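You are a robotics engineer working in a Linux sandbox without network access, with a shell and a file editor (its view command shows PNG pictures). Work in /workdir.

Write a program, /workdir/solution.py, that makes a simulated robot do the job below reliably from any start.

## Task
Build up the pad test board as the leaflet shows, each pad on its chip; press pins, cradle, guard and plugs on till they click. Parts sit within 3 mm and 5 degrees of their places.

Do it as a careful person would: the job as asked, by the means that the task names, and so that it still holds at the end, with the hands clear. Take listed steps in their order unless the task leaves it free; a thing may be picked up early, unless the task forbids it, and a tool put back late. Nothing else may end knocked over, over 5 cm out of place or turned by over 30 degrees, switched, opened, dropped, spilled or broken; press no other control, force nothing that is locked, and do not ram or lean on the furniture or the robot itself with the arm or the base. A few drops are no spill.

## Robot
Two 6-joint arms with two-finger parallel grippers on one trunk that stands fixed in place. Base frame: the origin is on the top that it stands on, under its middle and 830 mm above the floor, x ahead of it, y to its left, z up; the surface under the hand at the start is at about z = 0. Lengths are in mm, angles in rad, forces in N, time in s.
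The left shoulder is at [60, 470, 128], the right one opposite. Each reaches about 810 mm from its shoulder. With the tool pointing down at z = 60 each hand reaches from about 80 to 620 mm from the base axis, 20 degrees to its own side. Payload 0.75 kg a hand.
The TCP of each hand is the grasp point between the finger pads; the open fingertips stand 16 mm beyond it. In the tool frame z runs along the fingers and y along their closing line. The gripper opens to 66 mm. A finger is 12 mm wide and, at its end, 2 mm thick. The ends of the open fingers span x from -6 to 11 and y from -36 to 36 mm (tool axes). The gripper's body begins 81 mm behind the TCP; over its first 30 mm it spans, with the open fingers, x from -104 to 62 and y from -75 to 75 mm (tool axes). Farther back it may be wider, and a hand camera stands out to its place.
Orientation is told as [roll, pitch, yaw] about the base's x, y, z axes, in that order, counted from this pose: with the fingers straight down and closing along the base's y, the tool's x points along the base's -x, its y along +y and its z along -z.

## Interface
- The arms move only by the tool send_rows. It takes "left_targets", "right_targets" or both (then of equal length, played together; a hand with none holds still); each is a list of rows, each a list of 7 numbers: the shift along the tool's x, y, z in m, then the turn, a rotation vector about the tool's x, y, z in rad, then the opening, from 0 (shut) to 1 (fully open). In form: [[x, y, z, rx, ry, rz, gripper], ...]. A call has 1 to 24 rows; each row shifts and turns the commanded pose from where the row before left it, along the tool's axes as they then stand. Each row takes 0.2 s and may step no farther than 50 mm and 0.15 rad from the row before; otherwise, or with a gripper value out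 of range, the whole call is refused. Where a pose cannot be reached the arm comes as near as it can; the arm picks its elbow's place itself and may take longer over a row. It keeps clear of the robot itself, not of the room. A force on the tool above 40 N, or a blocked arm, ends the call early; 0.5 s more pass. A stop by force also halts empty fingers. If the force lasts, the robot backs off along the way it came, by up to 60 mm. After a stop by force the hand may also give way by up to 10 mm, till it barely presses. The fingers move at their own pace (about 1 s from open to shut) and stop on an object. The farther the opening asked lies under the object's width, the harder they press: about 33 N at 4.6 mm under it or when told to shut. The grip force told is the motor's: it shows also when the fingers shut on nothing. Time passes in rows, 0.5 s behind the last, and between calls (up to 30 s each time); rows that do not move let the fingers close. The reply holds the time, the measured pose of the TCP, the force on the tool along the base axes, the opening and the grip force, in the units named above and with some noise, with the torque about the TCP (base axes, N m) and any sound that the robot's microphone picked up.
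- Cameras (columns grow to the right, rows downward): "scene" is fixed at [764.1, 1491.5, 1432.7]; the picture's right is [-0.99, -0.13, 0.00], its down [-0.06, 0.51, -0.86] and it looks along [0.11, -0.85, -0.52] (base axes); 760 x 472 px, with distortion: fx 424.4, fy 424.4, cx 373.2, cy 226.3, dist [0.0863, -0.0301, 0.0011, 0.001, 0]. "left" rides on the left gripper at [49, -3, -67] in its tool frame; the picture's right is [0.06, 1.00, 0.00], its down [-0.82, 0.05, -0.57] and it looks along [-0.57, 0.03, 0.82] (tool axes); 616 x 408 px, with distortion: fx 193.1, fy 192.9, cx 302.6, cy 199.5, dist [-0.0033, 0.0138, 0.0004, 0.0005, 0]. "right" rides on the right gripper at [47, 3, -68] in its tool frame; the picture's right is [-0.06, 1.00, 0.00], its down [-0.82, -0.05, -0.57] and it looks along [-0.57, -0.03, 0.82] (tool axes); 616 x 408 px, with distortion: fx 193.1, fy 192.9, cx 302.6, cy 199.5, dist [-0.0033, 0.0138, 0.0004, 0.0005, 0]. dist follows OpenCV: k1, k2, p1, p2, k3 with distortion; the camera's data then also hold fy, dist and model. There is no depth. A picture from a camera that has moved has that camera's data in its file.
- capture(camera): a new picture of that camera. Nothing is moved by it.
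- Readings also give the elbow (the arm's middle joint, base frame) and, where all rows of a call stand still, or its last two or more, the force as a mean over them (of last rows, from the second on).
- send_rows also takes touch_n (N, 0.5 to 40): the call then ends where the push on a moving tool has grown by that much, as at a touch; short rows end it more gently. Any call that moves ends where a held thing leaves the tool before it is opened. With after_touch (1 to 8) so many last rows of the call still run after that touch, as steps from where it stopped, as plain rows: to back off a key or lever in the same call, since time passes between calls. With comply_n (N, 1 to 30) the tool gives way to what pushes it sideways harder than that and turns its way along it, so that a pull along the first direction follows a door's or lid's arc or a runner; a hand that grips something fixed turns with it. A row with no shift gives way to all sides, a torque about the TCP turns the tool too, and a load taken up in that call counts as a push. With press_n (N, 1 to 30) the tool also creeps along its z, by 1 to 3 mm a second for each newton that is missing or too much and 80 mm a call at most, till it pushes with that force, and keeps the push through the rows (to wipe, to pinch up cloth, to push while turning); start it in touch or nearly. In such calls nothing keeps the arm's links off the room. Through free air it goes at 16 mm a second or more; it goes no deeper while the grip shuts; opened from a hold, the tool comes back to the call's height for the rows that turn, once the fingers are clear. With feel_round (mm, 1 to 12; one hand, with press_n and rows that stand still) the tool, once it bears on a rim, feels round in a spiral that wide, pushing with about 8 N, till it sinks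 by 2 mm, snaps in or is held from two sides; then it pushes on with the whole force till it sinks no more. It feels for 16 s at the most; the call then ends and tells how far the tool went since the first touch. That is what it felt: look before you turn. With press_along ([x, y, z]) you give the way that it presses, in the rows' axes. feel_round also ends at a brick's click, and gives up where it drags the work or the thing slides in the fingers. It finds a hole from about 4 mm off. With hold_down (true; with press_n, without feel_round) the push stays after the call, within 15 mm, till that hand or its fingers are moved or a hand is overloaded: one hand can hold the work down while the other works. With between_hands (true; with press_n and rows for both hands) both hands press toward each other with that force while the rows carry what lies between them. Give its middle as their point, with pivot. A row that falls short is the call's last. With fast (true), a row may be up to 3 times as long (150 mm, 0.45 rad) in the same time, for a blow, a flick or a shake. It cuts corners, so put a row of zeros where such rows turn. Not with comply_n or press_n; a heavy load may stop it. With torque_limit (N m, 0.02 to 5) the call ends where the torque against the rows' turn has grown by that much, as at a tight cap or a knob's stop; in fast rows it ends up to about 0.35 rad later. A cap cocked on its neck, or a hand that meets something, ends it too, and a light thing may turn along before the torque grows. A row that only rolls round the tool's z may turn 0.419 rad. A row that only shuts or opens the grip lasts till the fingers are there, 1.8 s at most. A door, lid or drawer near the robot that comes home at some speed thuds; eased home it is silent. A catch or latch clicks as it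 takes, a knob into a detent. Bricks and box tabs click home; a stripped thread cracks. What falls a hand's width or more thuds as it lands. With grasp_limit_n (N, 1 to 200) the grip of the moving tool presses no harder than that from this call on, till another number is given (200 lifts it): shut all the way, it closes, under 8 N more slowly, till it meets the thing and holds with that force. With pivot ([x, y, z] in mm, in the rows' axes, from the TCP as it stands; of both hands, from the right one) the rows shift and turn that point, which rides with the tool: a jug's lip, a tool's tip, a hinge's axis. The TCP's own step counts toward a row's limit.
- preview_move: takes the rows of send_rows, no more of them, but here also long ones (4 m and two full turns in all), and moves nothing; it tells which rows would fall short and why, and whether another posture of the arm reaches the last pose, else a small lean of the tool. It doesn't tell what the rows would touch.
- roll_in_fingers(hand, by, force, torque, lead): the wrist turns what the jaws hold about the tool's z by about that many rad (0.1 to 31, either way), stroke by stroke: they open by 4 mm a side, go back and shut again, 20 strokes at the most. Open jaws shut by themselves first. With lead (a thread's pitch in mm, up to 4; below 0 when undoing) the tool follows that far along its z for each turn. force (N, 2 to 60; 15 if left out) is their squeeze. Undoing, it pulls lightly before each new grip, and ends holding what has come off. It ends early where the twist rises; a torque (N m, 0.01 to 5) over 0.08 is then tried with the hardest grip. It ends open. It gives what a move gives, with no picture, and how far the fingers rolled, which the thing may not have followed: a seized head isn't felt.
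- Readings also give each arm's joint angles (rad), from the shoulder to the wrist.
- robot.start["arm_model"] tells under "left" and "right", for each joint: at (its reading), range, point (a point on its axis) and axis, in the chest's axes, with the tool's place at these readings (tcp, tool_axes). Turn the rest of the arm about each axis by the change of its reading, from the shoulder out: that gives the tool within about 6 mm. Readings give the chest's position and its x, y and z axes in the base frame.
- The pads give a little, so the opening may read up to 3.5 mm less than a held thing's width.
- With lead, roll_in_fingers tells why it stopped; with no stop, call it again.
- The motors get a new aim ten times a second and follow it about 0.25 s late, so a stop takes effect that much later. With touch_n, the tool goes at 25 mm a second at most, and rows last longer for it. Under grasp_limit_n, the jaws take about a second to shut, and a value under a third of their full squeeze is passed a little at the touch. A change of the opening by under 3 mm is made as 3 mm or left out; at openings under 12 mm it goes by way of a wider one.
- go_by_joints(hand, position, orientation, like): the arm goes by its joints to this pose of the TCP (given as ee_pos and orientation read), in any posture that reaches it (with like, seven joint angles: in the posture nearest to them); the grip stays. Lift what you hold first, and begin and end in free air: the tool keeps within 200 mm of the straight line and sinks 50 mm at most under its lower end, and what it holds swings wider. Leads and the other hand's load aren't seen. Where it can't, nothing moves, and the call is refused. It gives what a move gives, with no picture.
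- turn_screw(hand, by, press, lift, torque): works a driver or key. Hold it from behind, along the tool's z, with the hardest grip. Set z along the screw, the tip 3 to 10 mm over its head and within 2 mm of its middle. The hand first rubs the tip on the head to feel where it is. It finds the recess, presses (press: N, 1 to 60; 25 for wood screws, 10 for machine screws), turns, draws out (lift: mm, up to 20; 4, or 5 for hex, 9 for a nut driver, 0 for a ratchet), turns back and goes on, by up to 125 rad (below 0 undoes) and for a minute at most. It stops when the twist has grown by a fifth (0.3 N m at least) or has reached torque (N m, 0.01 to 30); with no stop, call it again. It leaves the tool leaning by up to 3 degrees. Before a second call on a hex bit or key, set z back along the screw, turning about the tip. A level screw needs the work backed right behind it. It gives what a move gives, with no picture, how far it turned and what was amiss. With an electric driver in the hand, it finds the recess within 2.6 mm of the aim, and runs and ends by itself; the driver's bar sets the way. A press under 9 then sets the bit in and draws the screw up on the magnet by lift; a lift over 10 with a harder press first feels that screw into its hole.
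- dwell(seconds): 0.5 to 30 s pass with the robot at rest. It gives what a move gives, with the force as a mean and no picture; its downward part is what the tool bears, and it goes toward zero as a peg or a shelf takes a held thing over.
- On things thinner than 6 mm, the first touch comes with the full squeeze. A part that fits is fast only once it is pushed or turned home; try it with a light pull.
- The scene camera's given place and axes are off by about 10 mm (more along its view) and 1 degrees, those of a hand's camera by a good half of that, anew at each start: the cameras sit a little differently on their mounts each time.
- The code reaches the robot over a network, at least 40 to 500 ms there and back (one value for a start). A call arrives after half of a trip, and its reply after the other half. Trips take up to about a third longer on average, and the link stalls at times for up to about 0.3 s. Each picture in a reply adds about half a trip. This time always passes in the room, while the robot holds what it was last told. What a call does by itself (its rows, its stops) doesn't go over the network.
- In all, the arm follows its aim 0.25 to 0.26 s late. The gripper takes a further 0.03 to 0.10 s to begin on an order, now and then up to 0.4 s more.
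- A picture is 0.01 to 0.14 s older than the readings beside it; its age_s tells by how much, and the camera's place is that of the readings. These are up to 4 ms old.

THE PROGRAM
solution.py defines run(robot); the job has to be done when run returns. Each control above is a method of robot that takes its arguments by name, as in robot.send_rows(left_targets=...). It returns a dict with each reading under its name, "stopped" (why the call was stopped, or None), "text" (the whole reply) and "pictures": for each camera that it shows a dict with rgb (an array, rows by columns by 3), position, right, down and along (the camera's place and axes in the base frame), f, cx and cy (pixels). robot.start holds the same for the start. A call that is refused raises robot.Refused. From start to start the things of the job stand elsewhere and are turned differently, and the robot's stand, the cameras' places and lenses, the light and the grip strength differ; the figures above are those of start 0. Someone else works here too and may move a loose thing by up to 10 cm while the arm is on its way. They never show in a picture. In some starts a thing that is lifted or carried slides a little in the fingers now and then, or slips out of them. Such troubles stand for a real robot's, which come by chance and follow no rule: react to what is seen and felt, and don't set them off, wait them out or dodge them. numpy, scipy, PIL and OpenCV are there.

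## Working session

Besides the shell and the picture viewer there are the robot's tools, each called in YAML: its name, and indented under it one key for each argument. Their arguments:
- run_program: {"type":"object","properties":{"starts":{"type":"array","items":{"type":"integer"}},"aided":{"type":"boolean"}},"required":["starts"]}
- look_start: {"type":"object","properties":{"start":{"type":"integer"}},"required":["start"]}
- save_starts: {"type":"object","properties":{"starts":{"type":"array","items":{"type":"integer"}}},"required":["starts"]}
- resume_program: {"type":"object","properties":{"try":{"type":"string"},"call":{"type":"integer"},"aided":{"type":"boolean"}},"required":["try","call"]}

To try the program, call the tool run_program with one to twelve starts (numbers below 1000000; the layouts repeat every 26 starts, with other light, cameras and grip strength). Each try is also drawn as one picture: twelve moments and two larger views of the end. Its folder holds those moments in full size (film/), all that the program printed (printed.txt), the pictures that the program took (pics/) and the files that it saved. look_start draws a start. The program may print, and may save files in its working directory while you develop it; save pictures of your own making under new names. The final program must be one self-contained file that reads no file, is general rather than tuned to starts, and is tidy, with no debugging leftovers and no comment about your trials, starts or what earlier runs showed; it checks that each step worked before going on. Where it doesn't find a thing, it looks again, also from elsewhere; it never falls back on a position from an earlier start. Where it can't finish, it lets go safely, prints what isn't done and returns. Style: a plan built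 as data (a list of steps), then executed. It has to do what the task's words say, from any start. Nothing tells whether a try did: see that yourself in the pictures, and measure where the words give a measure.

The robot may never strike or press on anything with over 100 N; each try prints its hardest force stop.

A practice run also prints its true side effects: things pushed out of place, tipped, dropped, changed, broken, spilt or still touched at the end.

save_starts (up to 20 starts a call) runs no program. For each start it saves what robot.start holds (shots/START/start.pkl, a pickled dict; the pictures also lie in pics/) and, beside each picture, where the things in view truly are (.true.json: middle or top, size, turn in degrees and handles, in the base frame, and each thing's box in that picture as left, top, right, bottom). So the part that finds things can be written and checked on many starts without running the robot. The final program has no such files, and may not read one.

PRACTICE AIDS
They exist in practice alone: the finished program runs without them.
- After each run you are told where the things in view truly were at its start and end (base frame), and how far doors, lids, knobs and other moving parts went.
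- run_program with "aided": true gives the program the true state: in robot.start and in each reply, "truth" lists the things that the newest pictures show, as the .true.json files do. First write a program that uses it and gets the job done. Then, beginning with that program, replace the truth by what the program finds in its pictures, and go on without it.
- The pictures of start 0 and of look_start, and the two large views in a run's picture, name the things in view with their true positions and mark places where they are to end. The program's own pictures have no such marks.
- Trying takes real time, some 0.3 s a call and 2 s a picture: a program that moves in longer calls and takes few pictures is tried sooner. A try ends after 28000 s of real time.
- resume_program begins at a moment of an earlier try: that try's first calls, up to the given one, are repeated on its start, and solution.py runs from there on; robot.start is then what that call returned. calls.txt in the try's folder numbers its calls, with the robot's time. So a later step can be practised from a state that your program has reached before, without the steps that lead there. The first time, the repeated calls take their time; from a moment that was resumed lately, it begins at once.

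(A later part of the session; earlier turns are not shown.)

```bash
cd /workdir && cat src/e_parts.py src/e_qkinds.py src/i_plan.py
```

```text
# ---------------------------------------------------------------- the parts

def finger_shape(opening):
    shape = Shape(1.2)
    for side in (-1, 1):
        near, far, root, back, shoulder = (np.array(
            [(8.35, -0.1, 16.35), (-1.37, -0.1, 16.38), (-18.1, 4.6, -30), (8.35, 2.04, 16.35),
             (13.6, 13.7, -10)]) + (0, opening / 2, 0)) * (1, side, 1)
        shape.line(near, far).line(far, root).line(back, shoulder)
    return shape


def board_shape(pitch):
    shape = Shape(pitch).box(0, 0, 198.5, 114.3, 0, 17.7, "top").frame(0, 0, 180, 100, 19.6)
    for x, top in ((-36, 25.6), (0, 27.6), (36, 23.6)):
        shape.box(x, 12, 26, 26, 19.6, top, "top")
    for side in (-1, 1):
        for y in (-6, 30):
            shape.rod(side * 66, y, 10.5, 19.6, 31.1, "top sides").ring(side * 66, y, 4.2, 31.1)
        shape.rod(side * 74, 12, 5.9, 19.6, 40, "sides")
    for x in (-40, 0, 40):
        shape.rod(x, -39, 16, 19.6, 31.7).ring(x, -39, 4.4, 31.7)
    return shape


def pad_shape(pitch, thickness):
    return Shape(pitch).box(0, 0, 23.8, 23.8, 0.1, thickness - 0.1)


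def sink_shape(pitch):
    shape = Shape(pitch).box(0, 0, 163.6, 55.6, 0, 6, "top foot")
    for side in (-1, 1):
        shape.ring(side * 74, 0, 6.8, 6).ring(side * 66, -18, 5.2, 6).ring(side * 66, 18, 5.2, 6)
        shape.box(0, side * 24, 89.6, 2.1, 6, 30, "top corners")
    shape.landmarks = len(shape.points)
    for y in range(-18, 19, 6):
        shape.box(0, y, 89.6, 2.1, 6, 30, "top")
    return shape


def cradle_shape(pitch):
    shape = Shape(pitch).frame(0, 0, 97, 57, 23).box(0, 0, 97, 57, 0, 15, "foot")
    for side in (-1, 1):
        shape.frame(side * 22, 0, 41.5, 41.5, 23).frame(side * 22, 0, 41.5, 41.5, 15)
        shape.ring(side * 22, 0, 34, 15)
        shape.box(0, side * 24.6, 97, 7.8, 0, 23, "").box(side * 45.6, 0, 5.8, 57, 0, 23, "")
        shape.line((48.5, side * 28.5, 0), (48.5, side * 28.5, 23))
        shape.line((-48.5, side * 28.5, 0), (-48.5, side * 28.5, 23))
    return shape.box(0, 0, 2.5, 57, 0, 23, "")


def guard_shape(pitch):
    shape = Shape(pitch).box(0, 0, 92.6, 48.3, 0.3, 15).frame(0, 0, 86.5, 42.5, 15)
    shape.landmarks = len(shape.points)
    for bar in range(-5, 6):
        for side in (-1.2, 1.2):
            shape.line((bar * 7.22 + side, -21, 15), (bar * 7.22 + side, 21, 15))
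    return shape


def fan_shape(pitch):
    return Shape(pitch).box(0, 0, 39.5, 39.5, 0.3, 19.8).ring(0, 0, 36.4, 19.8).ring(0, 0, 14.6, 20)


def pin_shape(pitch):
    shape = Shape(pitch, "dark rim", waist=29).rod(0, 0, 12.3, 30.1, 41.8, "sides").rod(0, 0, 6.6, 17.5, 28.5, "sides")
    shape.ring(0, 0, 13.6, 30.1).ring(0, 0, 13.4, 41.8)
    return shape.rod(0, 0, 9, 14.9, 17, "").rod(0, 0, 3.1, 1.5, 14.5, "sides")


def plug_shape(pitch, tone):
    return Shape(pitch, tone, waist=10).rod(0, 0, 12.6, 10.2, 31.7).rod(0, 0, 3.8, 1.5, 10.2, "sides")


def tray_shape(pitch, length, rack, holes):
    shape = Shape(pitch).box(0, 0, length, 220, 0, 8, "top").box(0, 88, rack, 22, 8, 26.5, "top")
    for x in holes:
        shape.ring(x, 88, 4.5, 26.5)
    return shape


def leaflet_shape(pitch):
    shape = Shape(pitch).line((-210, -96, 2), (210, -96, 2)).line((-210, 57, 264), (210, 57, 264))
    for side in (-210, 210):
        shape.line((side, -96, 2), (side, 57, 264))
    for step in range(12):
        front = -96 + 12.75 * (step + 1)
        shape.box(0, (front + 62) / 2, 420, 62 - front, 0, 22 * (step + 1), "")
    return shape


def sign_shape(pitch):
    shape = Shape(pitch).line((-100, 0, 110), (100, 0, 110))
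    for side in (-45, 45):
        shape.line((-100, side, 1), (100, side, 1))
        shape.line((-100, side, 1), (-100, 0, 110)).line((100, side, 1), (100, 0, 110))
    for step in range(4):
        shape.box(0, 0, 200, 67.5 - 21 * step, 0, 27 * (step + 1), "")
    return shape


FINGERTIP = np.array([3.5, 0, 16.4])
# A hold is the tool's pose in a part's frame, with its cost, and its further cost for mounting the part.
Hold = namedtuple("Hold", "pose cost final")


def solids(*boxes):
    """Boxes that a hand must stay out of, each as x, y, length, width, bottom, top."""
    return np.array([[(x - l / 2, y - w / 2, low), (x + l / 2, y + w / 2, high)] for x, y, l, w, low, high in boxes])


def box_holds(top, floors):
    """Ways to hold a block by its sides, the fingertips reaching down to one of the floors."""
    holds = []
    for rank, floor in enumerate(floors):
        for tilt in np.array([0, 8, -8, 16, -16, 24, -24, 32, -32, 40, -40, 48, -48]) * DEG:
            rotation, middle = DOWNWARD @ turn("y", tilt)[:3, :3], (floor + top) / 2
            tip = middle * UP + rotation[:, 2] * (middle - floor - 4.9 * abs(np.sin(tilt))) / np.cos(tilt)
            holds.append(Hold(pose(rotation, tip - rotation @ FINGERTIP), 2 * tilt ** 2 + 0.5 * rank, 3 * tilt ** 2))
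    return holds


def rod_holds(head):
    """Ways to hold a rod by its head, from along its axis to square to it and beyond.

    Only those that leave its tip on the camera's side are good for putting it in."""
    holds = []
    for tilt in (0, 15, 30, 40, 45, 50, 55, 60, 70, 83, 90, 97, 110, 120, 130):
        for signed in {tilt, -tilt}:
            rotation = DOWNWARD @ turn("y", signed * DEG)[:3, :3]
            tip = head * UP + rotation[:, 2] * (3.5 if tilt > 20 else 5)
            holds.append(Hold(pose(rotation, tip - rotation @ FINGERTIP), 0, 0 if signed <= 0 else np.inf))
    return holds


def presses(top):
    """Ways to set the fingertips on the middle of a part's top."""
    holds = []
    for tilt in np.arange(-40, 41, 10) * DEG:
        rotation = DOWNWARD @ turn("y", tilt)[:3, :3]
        edge = FINGERTIP - (4 * np.sign(rotation[2, 0].round(3)), 0, 0)
        holds.append(Hold(pose(rotation, top * UP - rotation @ edge), 4 * tilt ** 2, 0))
    return holds


class Kind:
    """What all things of one sort share.

    levels are the heights of its plainest edges as it lies; paint is a word or a range of hues with their least
    saturation; turns tells how many turns about its upright leave it the same."""

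    def __init__(self, name, draw, size, bulk=None, levels=(), paint=None, turns=1, width=0, holds=()):
        self.name, self.size, self.levels, self.paint = name, np.array(size), levels, paint
        self.width, self.holds, self.middle, self.round = width, holds, size[2] / 2 * UP, turns > 4
        self.solids = solids(*(bulk or [(0, 0, size[0], size[1], 0, size[2])]))
        self.turns = np.array([turn("z", 2 * np.pi * k / turns) for k in range(turns)])
        girth = np.sqrt(max(size))
        self.shape, self.sketch = draw(girth / 5), draw(girth / 2.2)
        self.squeeze, self.holes, self.ground = 200, (), 8
        self.rests, self.rise, self.spots, self.foils = [np.eye(4)], 0, [[self.middle]], []
        self.head = (size[2] - 8) * UP if self.round else self.middle
        self.skin = np.vstack([lattice(*((a, b, int((b - a) / girth) + 2) for a, b in box.T)) for box in self.solids[:9]])


def pad_kind(name, thickness, paint):
    kind = Kind(name, lambda pitch: pad_shape(pitch, thickness), (24, 24, thickness),
                levels=[14], paint=paint, turns=4, width=24, holds=box_holds(thickness, [0.3 * thickness]))
    kind.rests, kind.rise, kind.squeeze = [np.eye(4), shift(z=8)], 2, 15
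    return kind


def plug_kind(name, paint):
    kind = Kind(name, lambda pitch: plug_shape(pitch, "light" if paint == "white" else None), (13, 13, 32),
                [(0, 0, 12, 12, 10, 32), (0, 0, 3.8, 3.8, 0, 10)],
                levels=[6], paint=paint, turns=72, width=12.6, holds=rod_holds(23))
    kind.spots = [np.outer((15, 21, 27), UP)]
    if paint == "white":
        kind.foils = [[apply(about, (9, 0, 9)) for about in kind.turns[::9]]]
    kind.rests = [shift(z=6.4) @ turn("y", 90 * DEG) @ shift(z=-21), shift(z=32) @ turn("y", np.pi)]
    return kind


BOARD = Kind("board", board_shape, (200, 116, 44), levels=[20], bulk=[
    (0, 0, 200, 116, 0, 19.6), (-36, 12, 26, 26, 0, 25.6), (0, 12, 26, 26, 0, 27.6), (36, 12, 26, 26, 0, 23.6),
    (-66, 12, 10, 46, 0, 31), (66, 12, 10, 46, 0, 31), (-74, 12, 6, 6, 0, 44), (74, 12, 6, 6, 0, 44),
    (-40, -39, 15, 15, 0, 31.7), (0, -39, 15, 15, 0, 31.7), (40, -39, 15, 15, 0, 31.7)])
SINK_TRAY = Kind("heat sink tray", lambda pitch: tray_shape(pitch, 230, 180, (-75, -25, 25, 75)), (230, 220, 26),
                 [(0, 88, 180, 22, 0, 26), *((x, -65, 20, 20, 0, 15) for x in (-65, 0, 65))],
                 levels=[6, 24])
FAN_TRAY = Kind("fan tray", lambda pitch: tray_shape(pitch, 260, 140, (-55, 0, 55)), (260, 220, 26),
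                [(0, 88, 140, 22, 0, 26)], levels=[6, 24])
BOARD.ground = 19.6
SINK_TRAY.holes = [(x, 88, 11) for x in (-75, -25, 25, 75)]
FAN_TRAY.holes = [(x, 88, 16.3) for x in (-55, 0, 55)]
LEAFLET = Kind("leaflet", leaflet_shape, (420, 193, 265), levels=[6, 264], bulk=[(0, 0, 430, 203, 0, 10)] + [
    (0, 6.4 * step - 12, 430, 178 - 12.8 * step, 0, 22.2 * (step + 1)) for step in range(12)])
SIGN = Kind("sign", sign_shape, (200, 90, 110), [(0, 0, 220, 110, 0, 60), (0, 0, 220, 65, 0, 120)],
            levels=[6, 110], paint=(20, 62, 0.4), turns=2)
POST = Kind("camera post", Shape, (100, 100, 800), [
    (0, 0, 96, 52, 0, 42), (0, 0, 52, 96, 0, 42), (0, 0, 80, 80, 0, 42), (0, 0, 66, 66, 0, 140), (-30, 0, 120, 60, 90, 800)])

FOOT = Kind("robot's foot", Shape, (260, 260, 14), [(0, 0, 270, 130, 0, 20), (0, 0, 130, 270, 0, 20), (0, 0, 220, 220, 0, 20)])

BLUE_PAD = pad_kind("blue pad", 6, (178, 225, 0.2))
PINK_PAD = pad_kind("pink pad", 4, (-55, 15, 0.12))
YELLOW_PAD = pad_kind("yellow pad", 8, (36, 66, 0.25))
SINK = Kind("heat sink", sink_shape, (164, 56, 30), [(0, 0, 164, 56, 0, 6), (0, 0, 90, 50, 0, 30)],
            levels=[6, 28], turns=2, width=50, holds=box_holds(30, [9, 16]))
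PIN = Kind("pin", pin_shape, (14, 14, 42), [(0, 0, 13, 13, 30, 42), (0, 0, 9, 9, 15, 30), (0, 0, 3.6, 3.6, 0, 15)],
           levels=[6], paint="black", turns=72, width=13, holds=rod_holds(36))
PIN.rests = [shift(z=5.6) @ turn("y", 83 * DEG) @ shift(z=-26), shift(z=42) @ turn("y", np.pi)]
PIN.spots, PIN.foils = [np.outer((5, 8, 11, 16), UP), np.outer((33, 36, 39), UP)], [np.outer(range(19, 28), UP)]
CRADLE = Kind("cradle", cradle_shape, (97, 57, 23),
              levels=[21], paint=(185, 230, 0.25), turns=2, width=57, holds=box_holds(23, [4, 11]))
CRADLE.spots = [lattice((-45, 45, 3), (-25, 25, 2), (23, 23, 1))]
FAN = Kind("fan", fan_shape, (40, 40, 20), levels=[21], paint="black", turns=4, width=40, holds=box_holds(20, [10]))
FAN.spots, FAN.foils = ([lattice((-far, far, 2), (-far, far, 2), (20, 20, 1))] for far in (16, 3))
GUARD = Kind("guard", guard_shape, (92, 48, 15),
             levels=[14], turns=2, width=48, holds=box_holds(15, [3.5, 8.5]))
RED_PLUG = plug_kind("red plug", (-18, 10, 0.35))
WHITE_PLUG = plug_kind("white plug", "white")
ORANGE_PLUG = plug_kind("orange plug", (17, 62, 0.35))


# ---------------------------------------------------------------- plan views

class PlanView:
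    """Many pictures laid over each other, as if seen from straight above."""

    def __init__(self, shots, low, high, step, bench):
        self.shots, self.low, self.step, self.layers = shots, np.array(low, float), step, {}
        self.screens = [thing for thing in bench.things if thing.kind in (LEAFLET, SIGN)]
        x, y = (np.arange(self.low[k] + 3.5 * step, high[k] + 4 * step, 8 * step) for k in (0, 1))
        self.ground = np.stack([*np.meshgrid(x, y), np.zeros((len(y), len(x)))], -1)
        self.ground[..., 2] = ndimage.uniform_filter(bench.level(self.ground), 2)

    def layer(self, height):
        """The colours and the edges (doubled direction times clearness) of what lies that high over the ground."""
        if height not in self.layers:
            total = np.zeros((*np.multiply(self.ground.shape[:2], 8), 6), np.float32)
            for shot in self.shots:
                self._add(total, shot, self.ground + height * UP)
            total[..., :5] /= total[..., 5:] + 1e-4
            self.layers[height] = total[..., :3], total[..., 3:5]
        return self.layers[height]

    def _add(self, total, shot, knots):
        pixels, sight = shot.project(knots), shot.camera[:3, 3] - knots
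        distance = norm(sight, axis=-1)
        seen = shot.shows(pixels) & (sight[..., 2] > 0.45 * distance)
        for thing in self.screens:
            back = inverse(thing.pose)
            seen[seen] &= ~thing.kind.shape.hides(apply(back, shot.camera[:3, 3]), apply(back, knots[seen]), -12)
        if not seen.any():
            return
        rows, columns = (slice(k.min(), k.max() + 1) for k in np.nonzero(seen))
        weight = (seen * (sight[..., 2] / distance) ** 4 * (300 / distance) ** 2)[rows, columns]
        grid = cv2.resize(pixels[rows, columns].astype(np.float32), None, fx=8, fy=8)
        weight = np.maximum(2 * cv2.resize(np.float32(weight > 0), None, fx=8, fy=8) - 1, 0) * cv2.resize(
            np.float32(weight), None, fx=8, fy=8)
        weight *= cv2.remap(np.uint8(shot.free), grid, None, cv2.INTER_NEAREST)
        colour = cv2.remap(shot.smooth, grid, None, cv2.INTER_LINEAR, borderMode=cv2.BORDER_REPLICATE)
        dx, dy = (cv2.Sobel(colour, -1, k, 1 - k, scale=1 / 8) for k in (1, 0))
        mean = np.full((1, 3), 1 / 3)
        xx, yy, xy = (cv2.transform(product, mean) for product in (dx * dx, dy * dy, dx * dy))
        clear = weight / (xx + yy + np.square(0.04 * (cv2.transform(colour, mean) + 25)))
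        total[8 * rows.start:8 * rows.stop, 8 * columns.start:8 * columns.stop] += np.dstack(
            [colour * weight[..., None], (xx - yy) * clear, 2 * xy * clear, weight])

    def footprint(self, solids, where, image, low):
        """Paint the boxes of a thing at this pose into a plan image whose corner lies at low."""
        for box in solids:
            corners = apply(where, lattice(*((a, b, 2) for a, b in box.T)))[:, :2]
            cells = cv2.convexHull(np.rint((corners - low) / self.step * 16).astype(np.int32))
            cv2.fillConvexPoly(image, cells, 1, shift=4)
        return image

    def search(self, kind, rest, taken):
        """Scores and poses at which a thing that lies as rest tells would explain the edges and colours."""
        points, tangents = kind.shape.outline(apply(inverse(rest), 5000 * UP))
        points, tangents = apply(rest, points), tangents @ rest[:3, :3].T
        points, tangents = (each[np.abs(tangents[:, 2]) < 0.6] for each in (points, tangents))
        upright_rod = kind.round and abs(rest[2, 2]) > 0.9
        heights = np.array([28] if upright_rod else kind.levels)
        levels = heights[np.abs(points[:, 2:] - heights).argmin(1)]
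        radius = int((norm(points[:, :2], axis=1).max() + 14) / self.step)
        sweep = 0 if upright_rod else 2 * np.pi / (1 if kind.round else len(kind.turns))
        colour = self.layer(heights[0])[0]
        covered, blank = np.zeros(colour.shape[:2], np.float32), np.zeros((2 * radius + 1,) * 2, np.float32)
        for thing in taken:
            tall = thing.kind.solids[:, 1, 2] > thing.kind.ground + 6.5 + kind.rise
            self.footprint(thing.kind.solids[tall], thing.pose, covered, self.low)
        if kind.paint:
            black = kind.paint == "black"
            match = cv2.dilate(colour_match(kind.paint, colour), self.disc(3.5 * black))
            near, far = self.disc(8 if black else 3), self.disc(12 if black else 8)
        down, across = np.indices(blank.shape) - radius
        found = []
        for yaw in np.linspace(0, sweep, int(sweep * radius / 3) + 1, endpoint=False):
            cells = np.rint(apply(turn("z", yaw), points)[:, 1::-1] / self.step).astype(int) + radius
            doubled = 2 * (np.arctan2(tangents[:, 1], tangents[:, 0]) + yaw) + np.pi
            score = 0
            for level in heights:
                for channel, wave in enumerate((np.cos, np.sin)):
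                    kernel = blank.copy()
                    np.add.at(kernel, tuple(cells[levels == level].T), wave(doubled[levels == level]) / len(points))
                    score = score + correlate(self.layer(level)[1][..., channel], kernel)
            if kind.paint:
                inside = self.footprint(kind.solids, turn("z", yaw) @ rest, blank.copy(), -radius * self.step)
                around = cv2.dilate(inside, far) - cv2.dilate(inside, near)
                left = down * np.cos(yaw) > across * np.sin(yaw)
                own, *sides = (correlate(match, area / area.sum()) for area in (inside, around * left, around * ~left))
                score *= np.sqrt(np.clip(own - np.maximum(*sides) + 0.15, 0, 1))
            peaks = np.argwhere((score == cv2.dilate(score, np.ones((5, 5)))) & (score > 0.05) & (covered == 0))
            for row, column in peaks[np.argsort(-score[tuple(peaks.T)])[:12]]:
                x, y = self.low + self.step * np.array([column, row])
                found.append((score[row, column], flat(x, y, self.ground[row // 8, column // 8, 2], yaw) @ rest))
        return found

    def clutter(self, kind, where):
        """The share of sharp edges on the ground that a thing at this pose would cover; glare has none."""
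        edges = norm(self.layer(0)[1], axis=2)
        sharp = cv2.morphologyEx(edges, cv2.MORPH_TOPHAT, np.ones((5, 5))) > 0.35
        under = self.footprint(kind.solids, where, 0 * edges, self.low) > 0
        return np.mean(sharp[under]) if under.any() else 1.0

    def disc(self, radius):
        return cv2.getStructuringElement(cv2.MORPH_ELLIPSE, (int(2 * radius / self.step) | 1,) * 2)

    def suggest(self, kind, taken, count, apart, lever=0):
        """The best scores and poses for a kind that differ by more than apart mm, at lever mm from the middle."""
        found = [each for rest in kind.rests for each in self.search(kind, rest, taken)]
        return distinct(found, kind.middle + lever * np.vstack([np.eye(3), -np.eye(3)]), apart, count)


def distinct(found, points, apart, count):
    """The best of the scored poses that carry the points to different places."""
    kept, places = [], np.zeros((0, len(points), 3))
    for score, where in sorted(found, key=lambda pair: -pair[0]):
        place = apply(where, points)
        if len(kept) < count and (norm(places - place, axis=2).max(1) > apart).all():
            kept, places = kept + [(score, where)], np.vstack([places, [place]])
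    return kept


def correlate(image, kernel):
    return cv2.filter2D(image, -1, kernel, borderType=cv2.BORDER_CONSTANT)


def colour_match(paint, colour):
    """How well colours (rows, columns, rgb) suit a paint; a step of 1 is a clear difference."""
    hue, saturation, value = np.moveaxis(cv2.cvtColor(np.float32(colour), cv2.COLOR_RGB2HSV), -1, 0)
    if paint == "black":
        return 2 * np.log(120 / (value + 8))
    if paint == "white":
        return 3 * np.log(value + 8) - 6 * np.maximum(saturation - 0.15, 0)
    first, last, least = paint
    astray = np.abs(wrap((hue - (first + last) / 2) * DEG)) / DEG - (last - first) / 2
    washed_out = (least < 0.15) * 0.4 * ramp(np.min(colour, -1), 235, 250)
    return np.float32(np.maximum(ramp(astray, 8, 0) * ramp(saturation, least / 2, least), washed_out))
```

```bash
cd /workdir && cat src/j_scene.py src/k_grasp.py
```

```text
# ---------------------------------------------------------------- finding things

WORKSPACE = np.array([(-80, -620), (900, 620)])


def paper_share(shots, where):
    """How much of the leaflet's sheet, if it stood there, is brighter than most of each picture."""
    spots = lattice((-190, 190, 7), (0.1, 0.9, 5))
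    spots = apply(where, np.c_[spots[:, 0], 153 * spots[:, 1] - 96, 262 * spots[:, 1] + 2])
    bright = []
    for shot in shots:
        pixels = shot.project(spots)
        values = shot.sample(shot.smooth, pixels).mean(1)[shot.shows(pixels)]
        bright.extend(values > np.median(shot.smooth[::8, ::8].mean(2)[shot.free[::8, ::8]]))
    return np.mean(bright or 0)


def paint_seen(shots, kind, where):
    """How well the pictures show a part's paint at each group of its spots, and not at its foils."""
    def level(points):
        values = [colour_match(kind.paint, shot.sample(shot.smooth, pixels)[None])[0][shot.shows(pixels)]
                  for shot in shots for pixels in [shot.project(apply(where, points))]]
        return np.concatenate(values).mean() if any(map(len, values)) else np.nan

    if not kind.paint:
        return 1.0
    return np.nan_to_num(np.min([level(group) for group in kind.spots]) - sum(map(level, kind.foils)))


def ripple(shots, where, low, high):
    """How much the pictures' brightness changes along a stretch of a rod, on a log scale."""
    heights = np.arange(low, high, 0.6)
    points = apply(where, lattice((-1.5, 1.5, 2), (-1.5, 1.5, 2), (heights[0], heights[-1], len(heights))))
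    changes = [np.abs(np.gradient(np.log(shot.sample(shot.smooth, pixels).mean(1) + 8).reshape(4, -1), axis=1)).mean()
               for shot in shots for pixels in [shot.project(points)] if shot.shows(pixels).all()]
    return np.log(np.mean(changes or 0.02) + 0.005)


def likeness(shots, kind, where):
    """How far, from 0 to 1, the surface of a part at this pose looks as it should; a pin is known by its spring."""
    if kind is not PIN:
        return ramp(paint_seen(shots, kind, where), -0.2, 0.33)
    if where[2, 2] > 0.9:
        return 0.85
    coil = ripple(shots, where, 18.5, 28.5) - 0.5 * ripple(shots, where, 32.5, 39.5)
    return ramp(coil + 0.7 * np.clip(paint_seen(shots, kind, where), -1, 1), -2.5, -0.3)


class Scene(Bench):
    """The bench, and what the pictures tell about the things on it."""

    def __init__(self, arms):
        super().__init__(arms, [Thing(POST, np.eye(4))] + [Thing(FOOT, shift(*arm.told.stand[:2, 3])) for arm in arms])
        self.rng = np.random.default_rng(0)
        self.board, self.assembly, self.mounted = None, copy.copy(BOARD), []
        self.leaflet_home, self.last_seen, self.overview = None, None, []
        self.handled, self.misses, self.unsure = {}, [], False

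    def loose(self, kind):
        return [thing for thing in self.of(kind) if thing not in self.mounted]

    def taken(self, kind, where, but=()):
        """Whether a known part is in the way of one at this pose; large parts may sit over mounted ones."""
        return any(gaps(thing.kind.solids, thing.pose, apply(where, kind.head)[None, None], np.zeros(1))[0] < 1
                   for thing in self.things if thing.kind.holds and thing not in but
                   and (kind.round or thing.kind is kind or thing not in self.mounted))

    def likely_places(self, kind):
        """The poses of rods that stand in their rack, and the seat that a part of this kind was on its way to."""
        trays = self.of(SINK_TRAY if kind is PIN else FAN_TRAY) if kind.round else []
        seats = [self.board.pose @ self.handled[kind]] if kind in self.handled else []
        return [tray.pose @ shift(*hole) for tray in trays for hole in tray.kind.holes] + seats

    def place_board(self, where):
        self.board.pose = where
        for thing in self.mounted:
            thing.pose = where @ thing.seat

    def add_mounted(self, thing, seat):
        thing.seat, kind, whole = seat, thing.kind, self.assembly
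        self.mounted.append(thing)
        self.handled.pop(kind)
        self.place_board(self.board.pose)
        whole.shape = whole.shape.joined(kind.shape, seat[:3, 3])
        whole.sketch = whole.sketch.joined(kind.sketch, seat[:3, 3])

    def screen(self, shots, *but):
        """Tell the pictures which things stand in the view."""
        for shot in shots:
            shot.blockers = [(thing.kind.shape, thing.pose) for thing in self.things if thing not in but]
        return shots

    def find_board(self, shots):
        """Find the board in pictures whose cameras are only roughly known; True if both arms saw it."""
        board = Thing(BOARD, None)
        sightings = [sight(shot, board, guesses, 14, self.rng) for shot in shots if (guesses := green_patches(shot))]
        sightings = [each for each in sightings if each]
        if not sightings:
            return False
        poses = np.array([shot.camera @ seen for shot, _, seen, _ in sightings])
        agree = (norm(poses[:, None, :2, 3] - poses[:, :2, 3], axis=2) < 130) & (poses[:, :2, 0] @ poses[:, :2, 0].T > 0.8)
        board.pose = poses[agree.sum(1).argmax()]
        sightings = [each for each, good in zip(sightings, agree[agree.sum(1).argmax()]) if good]
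        self.things = [thing for thing in self.things if thing is not self.board] + [board]
        self.board = board
        adjust(self.arms, sightings)
        return len({shot.arm for shot, _, _, _ in sightings}) == len(self.arms)

    def calibrate(self, shots, doubts):
        """Refine the arms' models on the board and the trays, which lie within doubt mm of where they seem."""
        for doubt in doubts:
            for shot in shots:
                shot.refresh()
            sightings = [sight(self.screen([shot], thing)[0], thing, [thing.pose], doubt, self.rng)
                         for thing in self.of(BOARD, SINK_TRAY, FAN_TRAY) for shot in shots
                         if self.share_seen(shot, thing) > 0.4]
            if any(sightings):
                adjust(self.arms, [each for each in sightings if each])
                self.place_board(self.board.pose)
        for shot in shots:
            shot.refresh()

    def share_seen(self, shot, thing):
        """How much of a thing's outline the picture shows from near enough."""
        line = shot.camera[:3, 3] - thing.centre
        if norm(line) > 650 or line[2] < 0.45 * norm(line):
            return 0
        whole = thing.kind.sketch.outline(apply(inverse(thing.pose), shot.camera[:3, 3]))[0]
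        return len(self.screen([shot], thing)[0].outline(thing.kind.sketch, thing.pose)[0]) / len(whole)

    def find_furniture(self, shots):
        """Find the leaflet, the signs and the trays."""
        self.things = self.of(POST, FOOT, BOARD)
        wide = PlanView(shots, (-250, -780), (920, 780), 5, self)
        self.things += [Thing(SIGN, where) for score, where in wide.suggest(SIGN, (), 1, 0) if score > 0.25]
        self.pick_out(shots, wide, LEAFLET, 14)
        close = PlanView(shots, *WORKSPACE, 3.5, self)
        for kind in (SINK_TRAY, FAN_TRAY):
            self.pick_out(shots, close, kind, 4)

    def pick_out(self, shots, plan, kind, count):
        """Add the likeliest of the places for a large thing that stands on the top."""
        sigma, candidates = spread((15, 12, 0.01), (0.01, 0.01, 3)), []
        self.screen(shots)
        for score, where in plan.suggest(kind, (), count, 30):
            if all(norm(where[:2, 3] - thing.pose[:2, 3]) > 130 for thing in self.things):
                for slide in (0, -25, 25):
                    fit = fit_shape(shots, kind.sketch, where @ shift(slide), sigma, (10, 7, 5, 3))
                    paper = paper_share(shots, fit.pose) - 0.7 if kind is LEAFLET else 0
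                    candidates.append((fit.score * min(1, fit.count / 100) + score + paper / 2, fit.pose))
        score, where = max(candidates, key=lambda pair: pair[0], default=(0, None))
        if score > 0.55:
            self.things.append(Thing(kind, where))

    def find_again(self, shots, thing):
        """Note where a tray or the board has been moved to; False if the pictures don't show it."""
        kind, old = self.assembly if thing is self.board else thing.kind, flat(*thing.pose[:2, 3], 0, heading(thing.pose))
        plan = PlanView(shots, old[:2, 3] - 290, old[:2, 3] + 290, 3, Bench(self.arms, self.of(LEAFLET, SIGN)))
        guesses = [where for _, where in plan.suggest(thing.kind, (), 8, 25, 80) if where[:2, 0] @ old[:2, 0] > 0.3]
        sigma, fits = spread((10, 10, 0.01), (0.01, 0.01, 3)), []
        for shot in shots:
            shot.blockers = [(other.kind.shape, other.pose) for other in self.of(LEAFLET, SIGN)]
        for guess in [old] + guesses:
            near = [shot for shot in shots if norm(shot.camera[:3, 3] - guess[:3, 3]) < 520] or shots
            fits.append(fit_shape(near, kind.sketch, guess, sigma, (10, 7, 5, 3, 2)))
        fit = max(fits, key=lambda each: each.score * min(1, each.count / 150))
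        note("again", kind.name, np.array([each.score for each in fits]), fit.count, to_twist(inverse(old) @ fit.pose) / spread(1, 1))  #D
        if fit.score < 0.35 or fit.count < 100:
            return False
        thing.pose = flat(*fit.pose[:2, 3], 0, heading(fit.pose))
        self.place_board(self.board.pose)
        return True

    def see_trays(self, shots):
        """Note where close pictures put the trays; False if one isn't where it was."""
        for tray in self.of(SINK_TRAY, FAN_TRAY):
            if near := [shot for shot in self.screen(shots, tray) if norm(shot.camera[:2, 3] - tray.centre[:2]) < 230]:
                fit = fit_shape(near, tray.kind.shape, tray.pose, spread((2, 2, 0.01), (0.01, 0.01, 0.6)), (5, 3, 2, 1.5))
                if fit.count > 100 and fit.score < 0.3:
                    return False
                if fit.count > 100 and fit.score > 0.55:
                    tray.pose = fit.pose
        return True

    def fit_part(self, shots, kind, guess):
        """The best fit near a guess; a lying rod is taken to lie flat unless it clearly leans on something."""
        if not kind.round or abs(guess[2, 2]) > 0.9:
            return best_fit(shots, kind, [guess], spread(4, (5, 5, 0.01 if kind.round else 5)), self.rng, 2, 12)
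        eye, length = np.mean([shot.camera[:3, 3] for shot in shots], 0), kind.size[2] - 7
        ends = apply(guess, np.outer((0, length), UP))
        slope, poses = length * (guess[2, 2] - kind.rests[0][2, 2]), []
        for rise in ((slope, 0), (slope + 10, -3), (0, 0))[:2 + (abs(slope) > 3)]:
            tip, head = ends + (eye - ends) * (rise / (eye - ends)[:, 2])[:, None]
            poses.append(along(head - unit(head - tip) * length, unit(head - tip)))
        lying = best_fit(shots, kind, poses[:1], spread(4, (14, 1, 0.01)), self.rng, 1, 12)
        leaning = best_fit(shots, kind, poses[1:], spread(4, (14, 14, 0.01)), self.rng, 1, 12)
        return leaning if leaning.score > lying.score + 0.05 else lying

    def merit(self, shots, kind, fit):
        """How sure it is, from 0 to 1, that a loose part lies where the fit puts it."""
        points = apply(fit.pose, kind.skin)
        afloat = abs((points[:, 2] - self.level(points)).min()) - 4 * kind.rise
        afloat *= not any(gaps(thing.kind.solids, thing.pose, points[None], 0 * points[:, 0])[0] < 3 for thing in self.mounted)
        framed = max(shot.shows(shot.project(points)).mean() for shot in shots)
        head = apply(fit.pose, kind.head)
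        trust = 0.8 ** sum(norm((head - miss)[:2]) < 8 for miss in self.misses)
        if self.level(head, -6) == BOARD.ground:
            trust *= 0.75 * (kind in self.handled)
        return (trust * fit.score * min(1, fit.count / 30) * ramp(afloat, 30, 5) * ramp(framed, 0.4, 0.85)
                * likeness(shots, kind, fit.pose))

    def recognise(self, shots, kind, around, reach, but=()):
        """The merits and poses, best first, of the parts of a kind that close pictures show around a place."""
        others = [thing for thing in self.things if thing not in but]
        reach += max(kind.size) / 2 + 8
        plan = PlanView(self.screen(shots, *but), around[:2] - reach, around[:2] + reach, 1 + max(kind.size) / 120, self)
        guesses = [guess for _, guess in plan.suggest(kind, others, 10 if kind.round else 3, 9, 15)]
        guesses += [where for where in self.likely_places(kind) if norm(where[:2, 3] - around[:2]) < reach]
        guesses += [thing.pose for thing in but]
        fits = [self.fit_part(shots, kind, guess) for guess in guesses]
        return distinct([(self.merit(shots, kind, fit), fit.pose) for fit in fits], [kind.head], 0.8 * kind.width, 4)


# ---------------------------------------------------------------- choosing grasps

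Move = namedtuple("Move", "cost arm hold opening pick goal")
Push = namedtuple("Push", "cost arm pick way goal")
Picks = namedtuple("Picks", "costs postures openings holds")
HOPELESS, DETOUR = 100.0, 3.0


def upright(kind, where):
    """The same pose, with a lying rod rolled so that its y axis is level."""
    return along(where[:3, 3], where[:3, 2]) if kind.round and abs(where[2, 2]) < 0.95 else where


def symmetries(kind, where):
    """The poses in which a thing is the same to a hand whose fingers close level."""
    lying = kind.round and abs(where[2, 2]) < 0.95
    return upright(kind, where) @ (kind.turns[::36] if lying else kind.turns)


def tool_costs(bench, arm, tools, openings, but, slack=2, near=None):
    """The costs and joint angles of coming down to tool poses; beyond HOPELESS, they tell how far from possible.

    slack is how far the hand may seem to cut into things; near is a posture to stay close to."""
    q, reach = arm.link.solve(tools)
    inside = np.minimum(q - LOWEST, HIGHEST - q)
    inside[:, 3:] = np.minimum(inside, HIGHEST - np.abs(arm.link.solve(shift(z=40) @ tools)[0]))[:, 3:]
    cost = (np.square(ramp(inside, 0.3, 0)).sum(1) + ramp(reach, 560, REACH)
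            + 0.1 * np.square(q[:, 3]) + 0.02 * np.square(q[:, 5]) + (1 + tools[:, 2, 2]))
    cost += 0 if near is None else 2 * ramp(np.abs(q - near).max(1), 0.2, 0.6)
    cost += sum(2 * ramp(np.abs(q - failure).max(1), 0.25, 0.1) for failure in arm.failures)
    excess = np.max([(reach - REACH) / 3, -50 * inside.min(1), 50 * (tools[:, 2, 2] + 0.55 - 0.05 * slack)], 0)
    reached = excess < 0
    if reached.any():
        tip = np.median(tools[reached] @ np.r_[FINGERTIP, 1], 0)[:3]
        wary = min(1.5 * sum(norm(tip - snag) < 25 for snag in bench.snags), 4)
        room = np.minimum(*(bench.room(arm, each, np.broadcast_to(openings, len(q))[reached], but, wary) for each in (
            q[reached], at_height(arm.link, q[reached], tools[reached, 2, 3] + 20))))
        room[:, 0] += 2.5
        cost[reached] += 18 * np.square(ramp(room, 3, -6)).sum(1)
        excess[reached] = -slack - room.min(1)
    return np.where(excess > 0, HOPELESS + excess, cost), q


def hold_costs(bench, arm, kind, where, holds, opening, but, slack=2, near=None):
    """For each hold of a thing at this pose: the best way for the hand to be there with that opening."""
    tools = symmetries(kind, where) @ np.array(holds)[:, None]
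    costs, q = tool_costs(bench, arm, tools.reshape(-1, 4, 4), opening, but, slack, near)
    costs = np.where(costs < HOPELESS, costs, np.inf).reshape(tools.shape[:2])
    best = np.arange(len(costs)), costs.argmin(1)
    return Picks(costs[best], q.reshape(*costs.shape, 6)[best], np.full(len(holds), opening), np.array(holds))


def square_picks(bench, arm, thing, where, near=None):
    """For each of a part's holds the best way to take it, with less room beside the fingers where need be."""
    kind, options = thing.kind, []
    holds, tight = np.array([hold.pose for hold in kind.holds]), 1 if kind.round else 2
    for left, right, cost in ((6, 6, 0), (3, 3, 0.6), (tight, 6, 1.1), (6, tight, 1.1)):
        if not options or min(option.costs.min() for option in options) > cost + 0.8:
            opening = min(kind.width + left + right, OPEN)
            picks = hold_costs(bench, arm, kind, where, holds @ shift(y=(right - left) / 2), opening, [thing], near=near)
            options.append(Picks(picks.costs + cost + [hold.cost for hold in kind.holds], *picks[1:3], holds))
    best = np.argmin([option.costs for option in options], 0), np.arange(len(holds))
    return Picks(*(np.array(column)[best] for column in zip(*options)))


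def straddle(kind, where, tools, margins):
    """Tool poses, moved along their closing lines, and openings that leave these two margins beside a part."""
    rim = apply(where, kind.shape.edges(apply(inverse(where), 5000 * UP))[0])
    rim = np.vstack([rim[rim[:, 2] > rim[:, 2].min() + depth - 1] - depth * UP for depth in (0, 6, 12)])
    x, y, z = np.moveaxis((rim - tools[:, None, :3, 3]) @ tools[:, :3, :3] - FINGERTIP, -1, 0)
    passed = (z < 1) & (x > 0.36 * z - 7) & (x < 7 - 0.2 * z)
    low, high = np.where(passed, y, 99).min(1) - margins[:, 0], np.where(passed, y, -99).max(1) + margins[:, 1]
    tools[:, :3, 3] += tools[:, :3, 1] * (low + high)[:, None] / 2
    return tools, high - low


def askew_picks(bench, arm, thing, where, near=None):
    """Ways to take a part that lies too far off or too near a wall: the hand comes turned, rolled or off the
    middle, and the part turns into the fingers as they shut."""
    kind, rng = thing.kind, np.random.default_rng(0)
    places, square = symmetries(kind, where), np.array([hold.pose for hold in kind.holds])
    # Each way is a shift along the part, one along the fingers, a turn, a roll and the margins beside the part.
    low, high, usual, scale = np.transpose(
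        [(-17, 5, 0, 8), (-1.5, 1, 0, 1), (-0.8, 0.8, 0, 0.26), (-0.55, 0.55, 0, 0.2)] + 2 * [(0, 6, 6, 4)]
        if kind.round else
        [(10 - kind.size[0] / 2, kind.size[0] / 2 - 10, 0, 20), (-2, 3, 0, 2), (-0.6, 0.6, 0, 0.2), (-0.18, 0.18, 0, 0.08)]
        + 2 * [(2, 6, 6, 3)])
    ways, seeds = np.tile(usual, (1600, 1)), rng.integers((len(places), len(square)), size=(1600, 2))
    for share in (0.3, 0.15, 0.08, 0.04):
        if len(ways) < 100:
            ways, seeds = np.tile(ways, (12, 1)), np.tile(seeds, (12, 1))
        ways[40:] = np.clip(ways[40:] + rng.normal(size=ways[40:].shape) * share * (high - low), low, high)
        holds = square[seeds[:, 1]]
        holds[:, 2 * kind.round, 3] += ways[:, 0]
        holds[:, :3, 3] += holds[:, :3, 2] * ways[:, 1:2]
        tools = places[seeds[:, 0]] @ holds
        skew = (Rotation.from_rotvec(ways[:, 2:3] * UP)
                * Rotation.from_rotvec(ways[:, 3:4] * np.cross(tools[:, :3, 1], UP))).as_matrix()
        lever = tools[:, :3, :3] @ (FINGERTIP - 3.5 * UP)
        tools[:, :3, 3] += lever - np.einsum("nij,nj->ni", skew, lever)
        tools[:, :3, :3] = skew @ tools[:, :3, :3]
        tools, openings = straddle(kind, where, tools, ways[:, 4:])
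        costs, q = tool_costs(bench, arm, tools, np.clip(openings, 0, OPEN), [thing], near=near)
        misfit = np.abs(openings - OPEN / 2 - 4) - OPEN / 2 + 4
        costs = np.where(misfit > 0, np.maximum(costs, HOPELESS) + misfit, costs)
        costs += np.square((ways - usual) / scale).sum(1) * np.where(costs < HOPELESS, 1, 0.1)
        best = np.argsort(costs)[:40]
        ways, seeds = ways[best], seeds[best]
    best = best[np.unique(seeds, axis=0, return_index=True)[1]]
    return Picks(np.where(costs < HOPELESS, costs, np.inf)[best], q[best], openings[best], holds[best])


def place_costs(bench, arm, thing, where, holds, wanted):
    costs = np.full(len(holds), np.inf)
    if np.any(wanted):
        costs[wanted] = hold_costs(bench, arm, thing.kind, where, holds[wanted], thing.kind.width + 6, [thing]).costs
    return costs


def cheapest(arm, picks, further, goal):
    total = picks.costs + further
    k = total.argmin()
    return Move(total[k], arm, picks.holds[k], picks.openings[k], picks.postures[k], goal)


def free_spots(scene, thing):
    """Poses in which a thing could lie well clear of all others."""
    kind = thing.kind
    points = np.c_[scene.rng.uniform((60, -420), (760, 420), (4000, 2)), np.zeros(4000)]
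    around = points[:, None] + lattice((-1, 1, 3), (-1, 1, 3), (0, 0, 1)) * (max(kind.size) / 2 + 12)
    levels = scene.level(around)
    good = (np.ptp(levels, axis=1) == 0) & (norm(points[:, :2] - scene.board.pose[:2, 3], axis=1) < 330)
    good &= scene.on_top(around).all(1)
    for other in scene.things:
        if other is not thing:
            good &= gaps(other.kind.solids, other.pose, around, np.zeros(9)) > 22
    return [flat(*point[:2], level, scene.rng.uniform(-np.pi, np.pi)) @ kind.rests[0]
            for point, level in zip(points[good], levels[good, 0])]


def pushed(thing, point, way):
    """Where a thing comes to lie when a point of it is pushed along a level way."""
    where, gyration = thing.pose, norm(thing.kind.size) / 3.8
    for share in np.arange(10) / 10:
        centre = apply(where, thing.kind.middle)
        lever = np.cross(UP, point + share * way - centre) / gyration
        slide = np.linalg.solve(np.eye(3) + np.outer(lever, lever), way / 10)
        where = shift(*centre + slide) @ turn("z", lever @ slide / gyration) @ shift(*-centre) @ where
    return where


def pushing_posture(scene, arm, thing, point, way, near):
    """The cost and joint angles of the best way to set shut fingers before a point that is to be pushed."""
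    tools = random_attitudes(scene.rng, 500, (-55, 55), 25)
    tools = tools[tools[:, :3, 2] @ unit(way) > -0.3]
    tools[:, :3, 3] = point - 12 * unit(way) - tools[:, :3, :3] @ FINGERTIP
    tools[:, 2, 3] += np.abs(tools[:, 2, :2]) @ (5, 2)
    costs, q = tool_costs(scene, arm, tools, 0, (), 0, near)
    for share in (0.5, 1):
        further = tool_costs(scene, arm, shift(*share * (way + 9 * unit(way))) @ tools, 0, [thing], 0)[0]
        costs = np.maximum(costs, further)
    return costs.min(), q[costs.argmin()]


def choose_push(scene, thing, arms, near):
    """The push with shut fingers that leaves a part easiest to grasp."""
    def clearance(where):
        points = apply(where, thing.kind.skin)
        return np.array([(points[:, 2] - scene.level(points)).min()] + [
            gaps(other.kind.solids, other.pose, points[None], 0 * points[:, 0])[0]
            for other in scene.things if other is not thing])

    best, skin = Push(np.inf, arms[0], None, None, None), apply(thing.pose, thing.kind.skin)
    sideways = upright(thing.kind, thing.pose)[:2, 1]
    for quarter, place, length in itertools.product(range(4), (0.08, 0.5, 0.92), (25, 45, 70)):
        frame = flat(0, 0, 0, np.arctan2(sideways[1], sideways[0]) + quarter * np.pi / 2)
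        x, y, z = apply(inverse(frame), skin).T
        across = y.min() + place * np.ptp(y)
        point, way = apply(frame, (x[np.abs(y - across) < 7].min(), across, 0)), length * frame[:3, 0]
        point[2] = scene.level(point + np.outer(np.linspace(-0.6, 1, 9), way)).max() + 2.5
        goal = pushed(thing, point, way)
        if (z[np.abs(y - across) < 7].max() < point[2] + 4 or goal[:2, 1] @ thing.pose[:2, 1] < 0.5
                or (clearance(goal) < np.minimum(clearance(thing.pose), 2) - 2).any()):
            continue
        centre = apply(goal, thing.kind.middle)
        venture = 0.1 * norm(centre - thing.centre) * (not scene.on_top(centre))
        for arm in arms:
            cost, q = pushing_posture(scene, arm, thing, point, way, near)
            cost += venture + DETOUR
            if cost < min(best.cost, HOPELESS):
                cost += min(askew_picks(scene, each, thing, goal).costs.min() for each in scene.arms) + DETOUR
                best = min(best, Push(cost, arm, q, way + 9 * unit(way), goal), key=lambda push: push.cost)
    return best


def choose_move(scene, thing, seat, planned=None, limit=np.inf):
    """The best way to bring a thing to its seat, or else to a spot from where that is easy.

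    Ways that cost more than limit are of no interest."""
    arms, near = ([planned.arm], planned.pick) if planned else (scene.arms, None)
    picks = {arm: square_picks(scene, arm, thing, thing.pose, near) for arm in arms}
    final = np.array([hold.final for hold in thing.kind.holds])
    seats = {arm: final + place_costs(scene, arm, thing, seat, picks[arms[0]].holds, np.isfinite(final))
             for arm in scene.arms}
    best = min((cheapest(arm, picks[arm], seats[arm], seat) for arm in arms), key=lambda move: move.cost)
    if min(best.cost, limit) > 2 * DETOUR and min(picks[arm].costs.min() for arm in arms) > DETOUR:
        for arm in arms:
            picks[arm] = Picks(*map(np.concatenate, zip(picks[arm], askew_picks(scene, arm, thing, thing.pose, near))))
    easiest = min(picks[arm].costs.min() for arm in arms)
    spots = [planned.goal] if isinstance(planned, Move) and planned.goal is not seat else []
    for count, spot in enumerate(spots + free_spots(scene, thing) if easiest + 2 * DETOUR < best.cost else []):
        if min(best.cost, limit) < easiest + DETOUR + 0.7 + count / 30:
            break
        onward = min((square_picks(scene, arm, thing, spot).costs + seats[arm]).min() for arm in scene.arms)
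        for arm in arms if onward / 2 + DETOUR + easiest < best.cost else []:
            places = place_costs(scene, arm, thing, spot, picks[arm].holds, np.isfinite(picks[arm].costs))
            best = min(best, cheapest(arm, picks[arm], places + onward / 2 + DETOUR, spot), key=lambda move: move.cost)
    if min(best.cost, limit) > 4 * DETOUR and easiest > 2 * DETOUR:
        return min(best, choose_push(scene, thing, arms, near), key=lambda move: move.cost)
    return best
```

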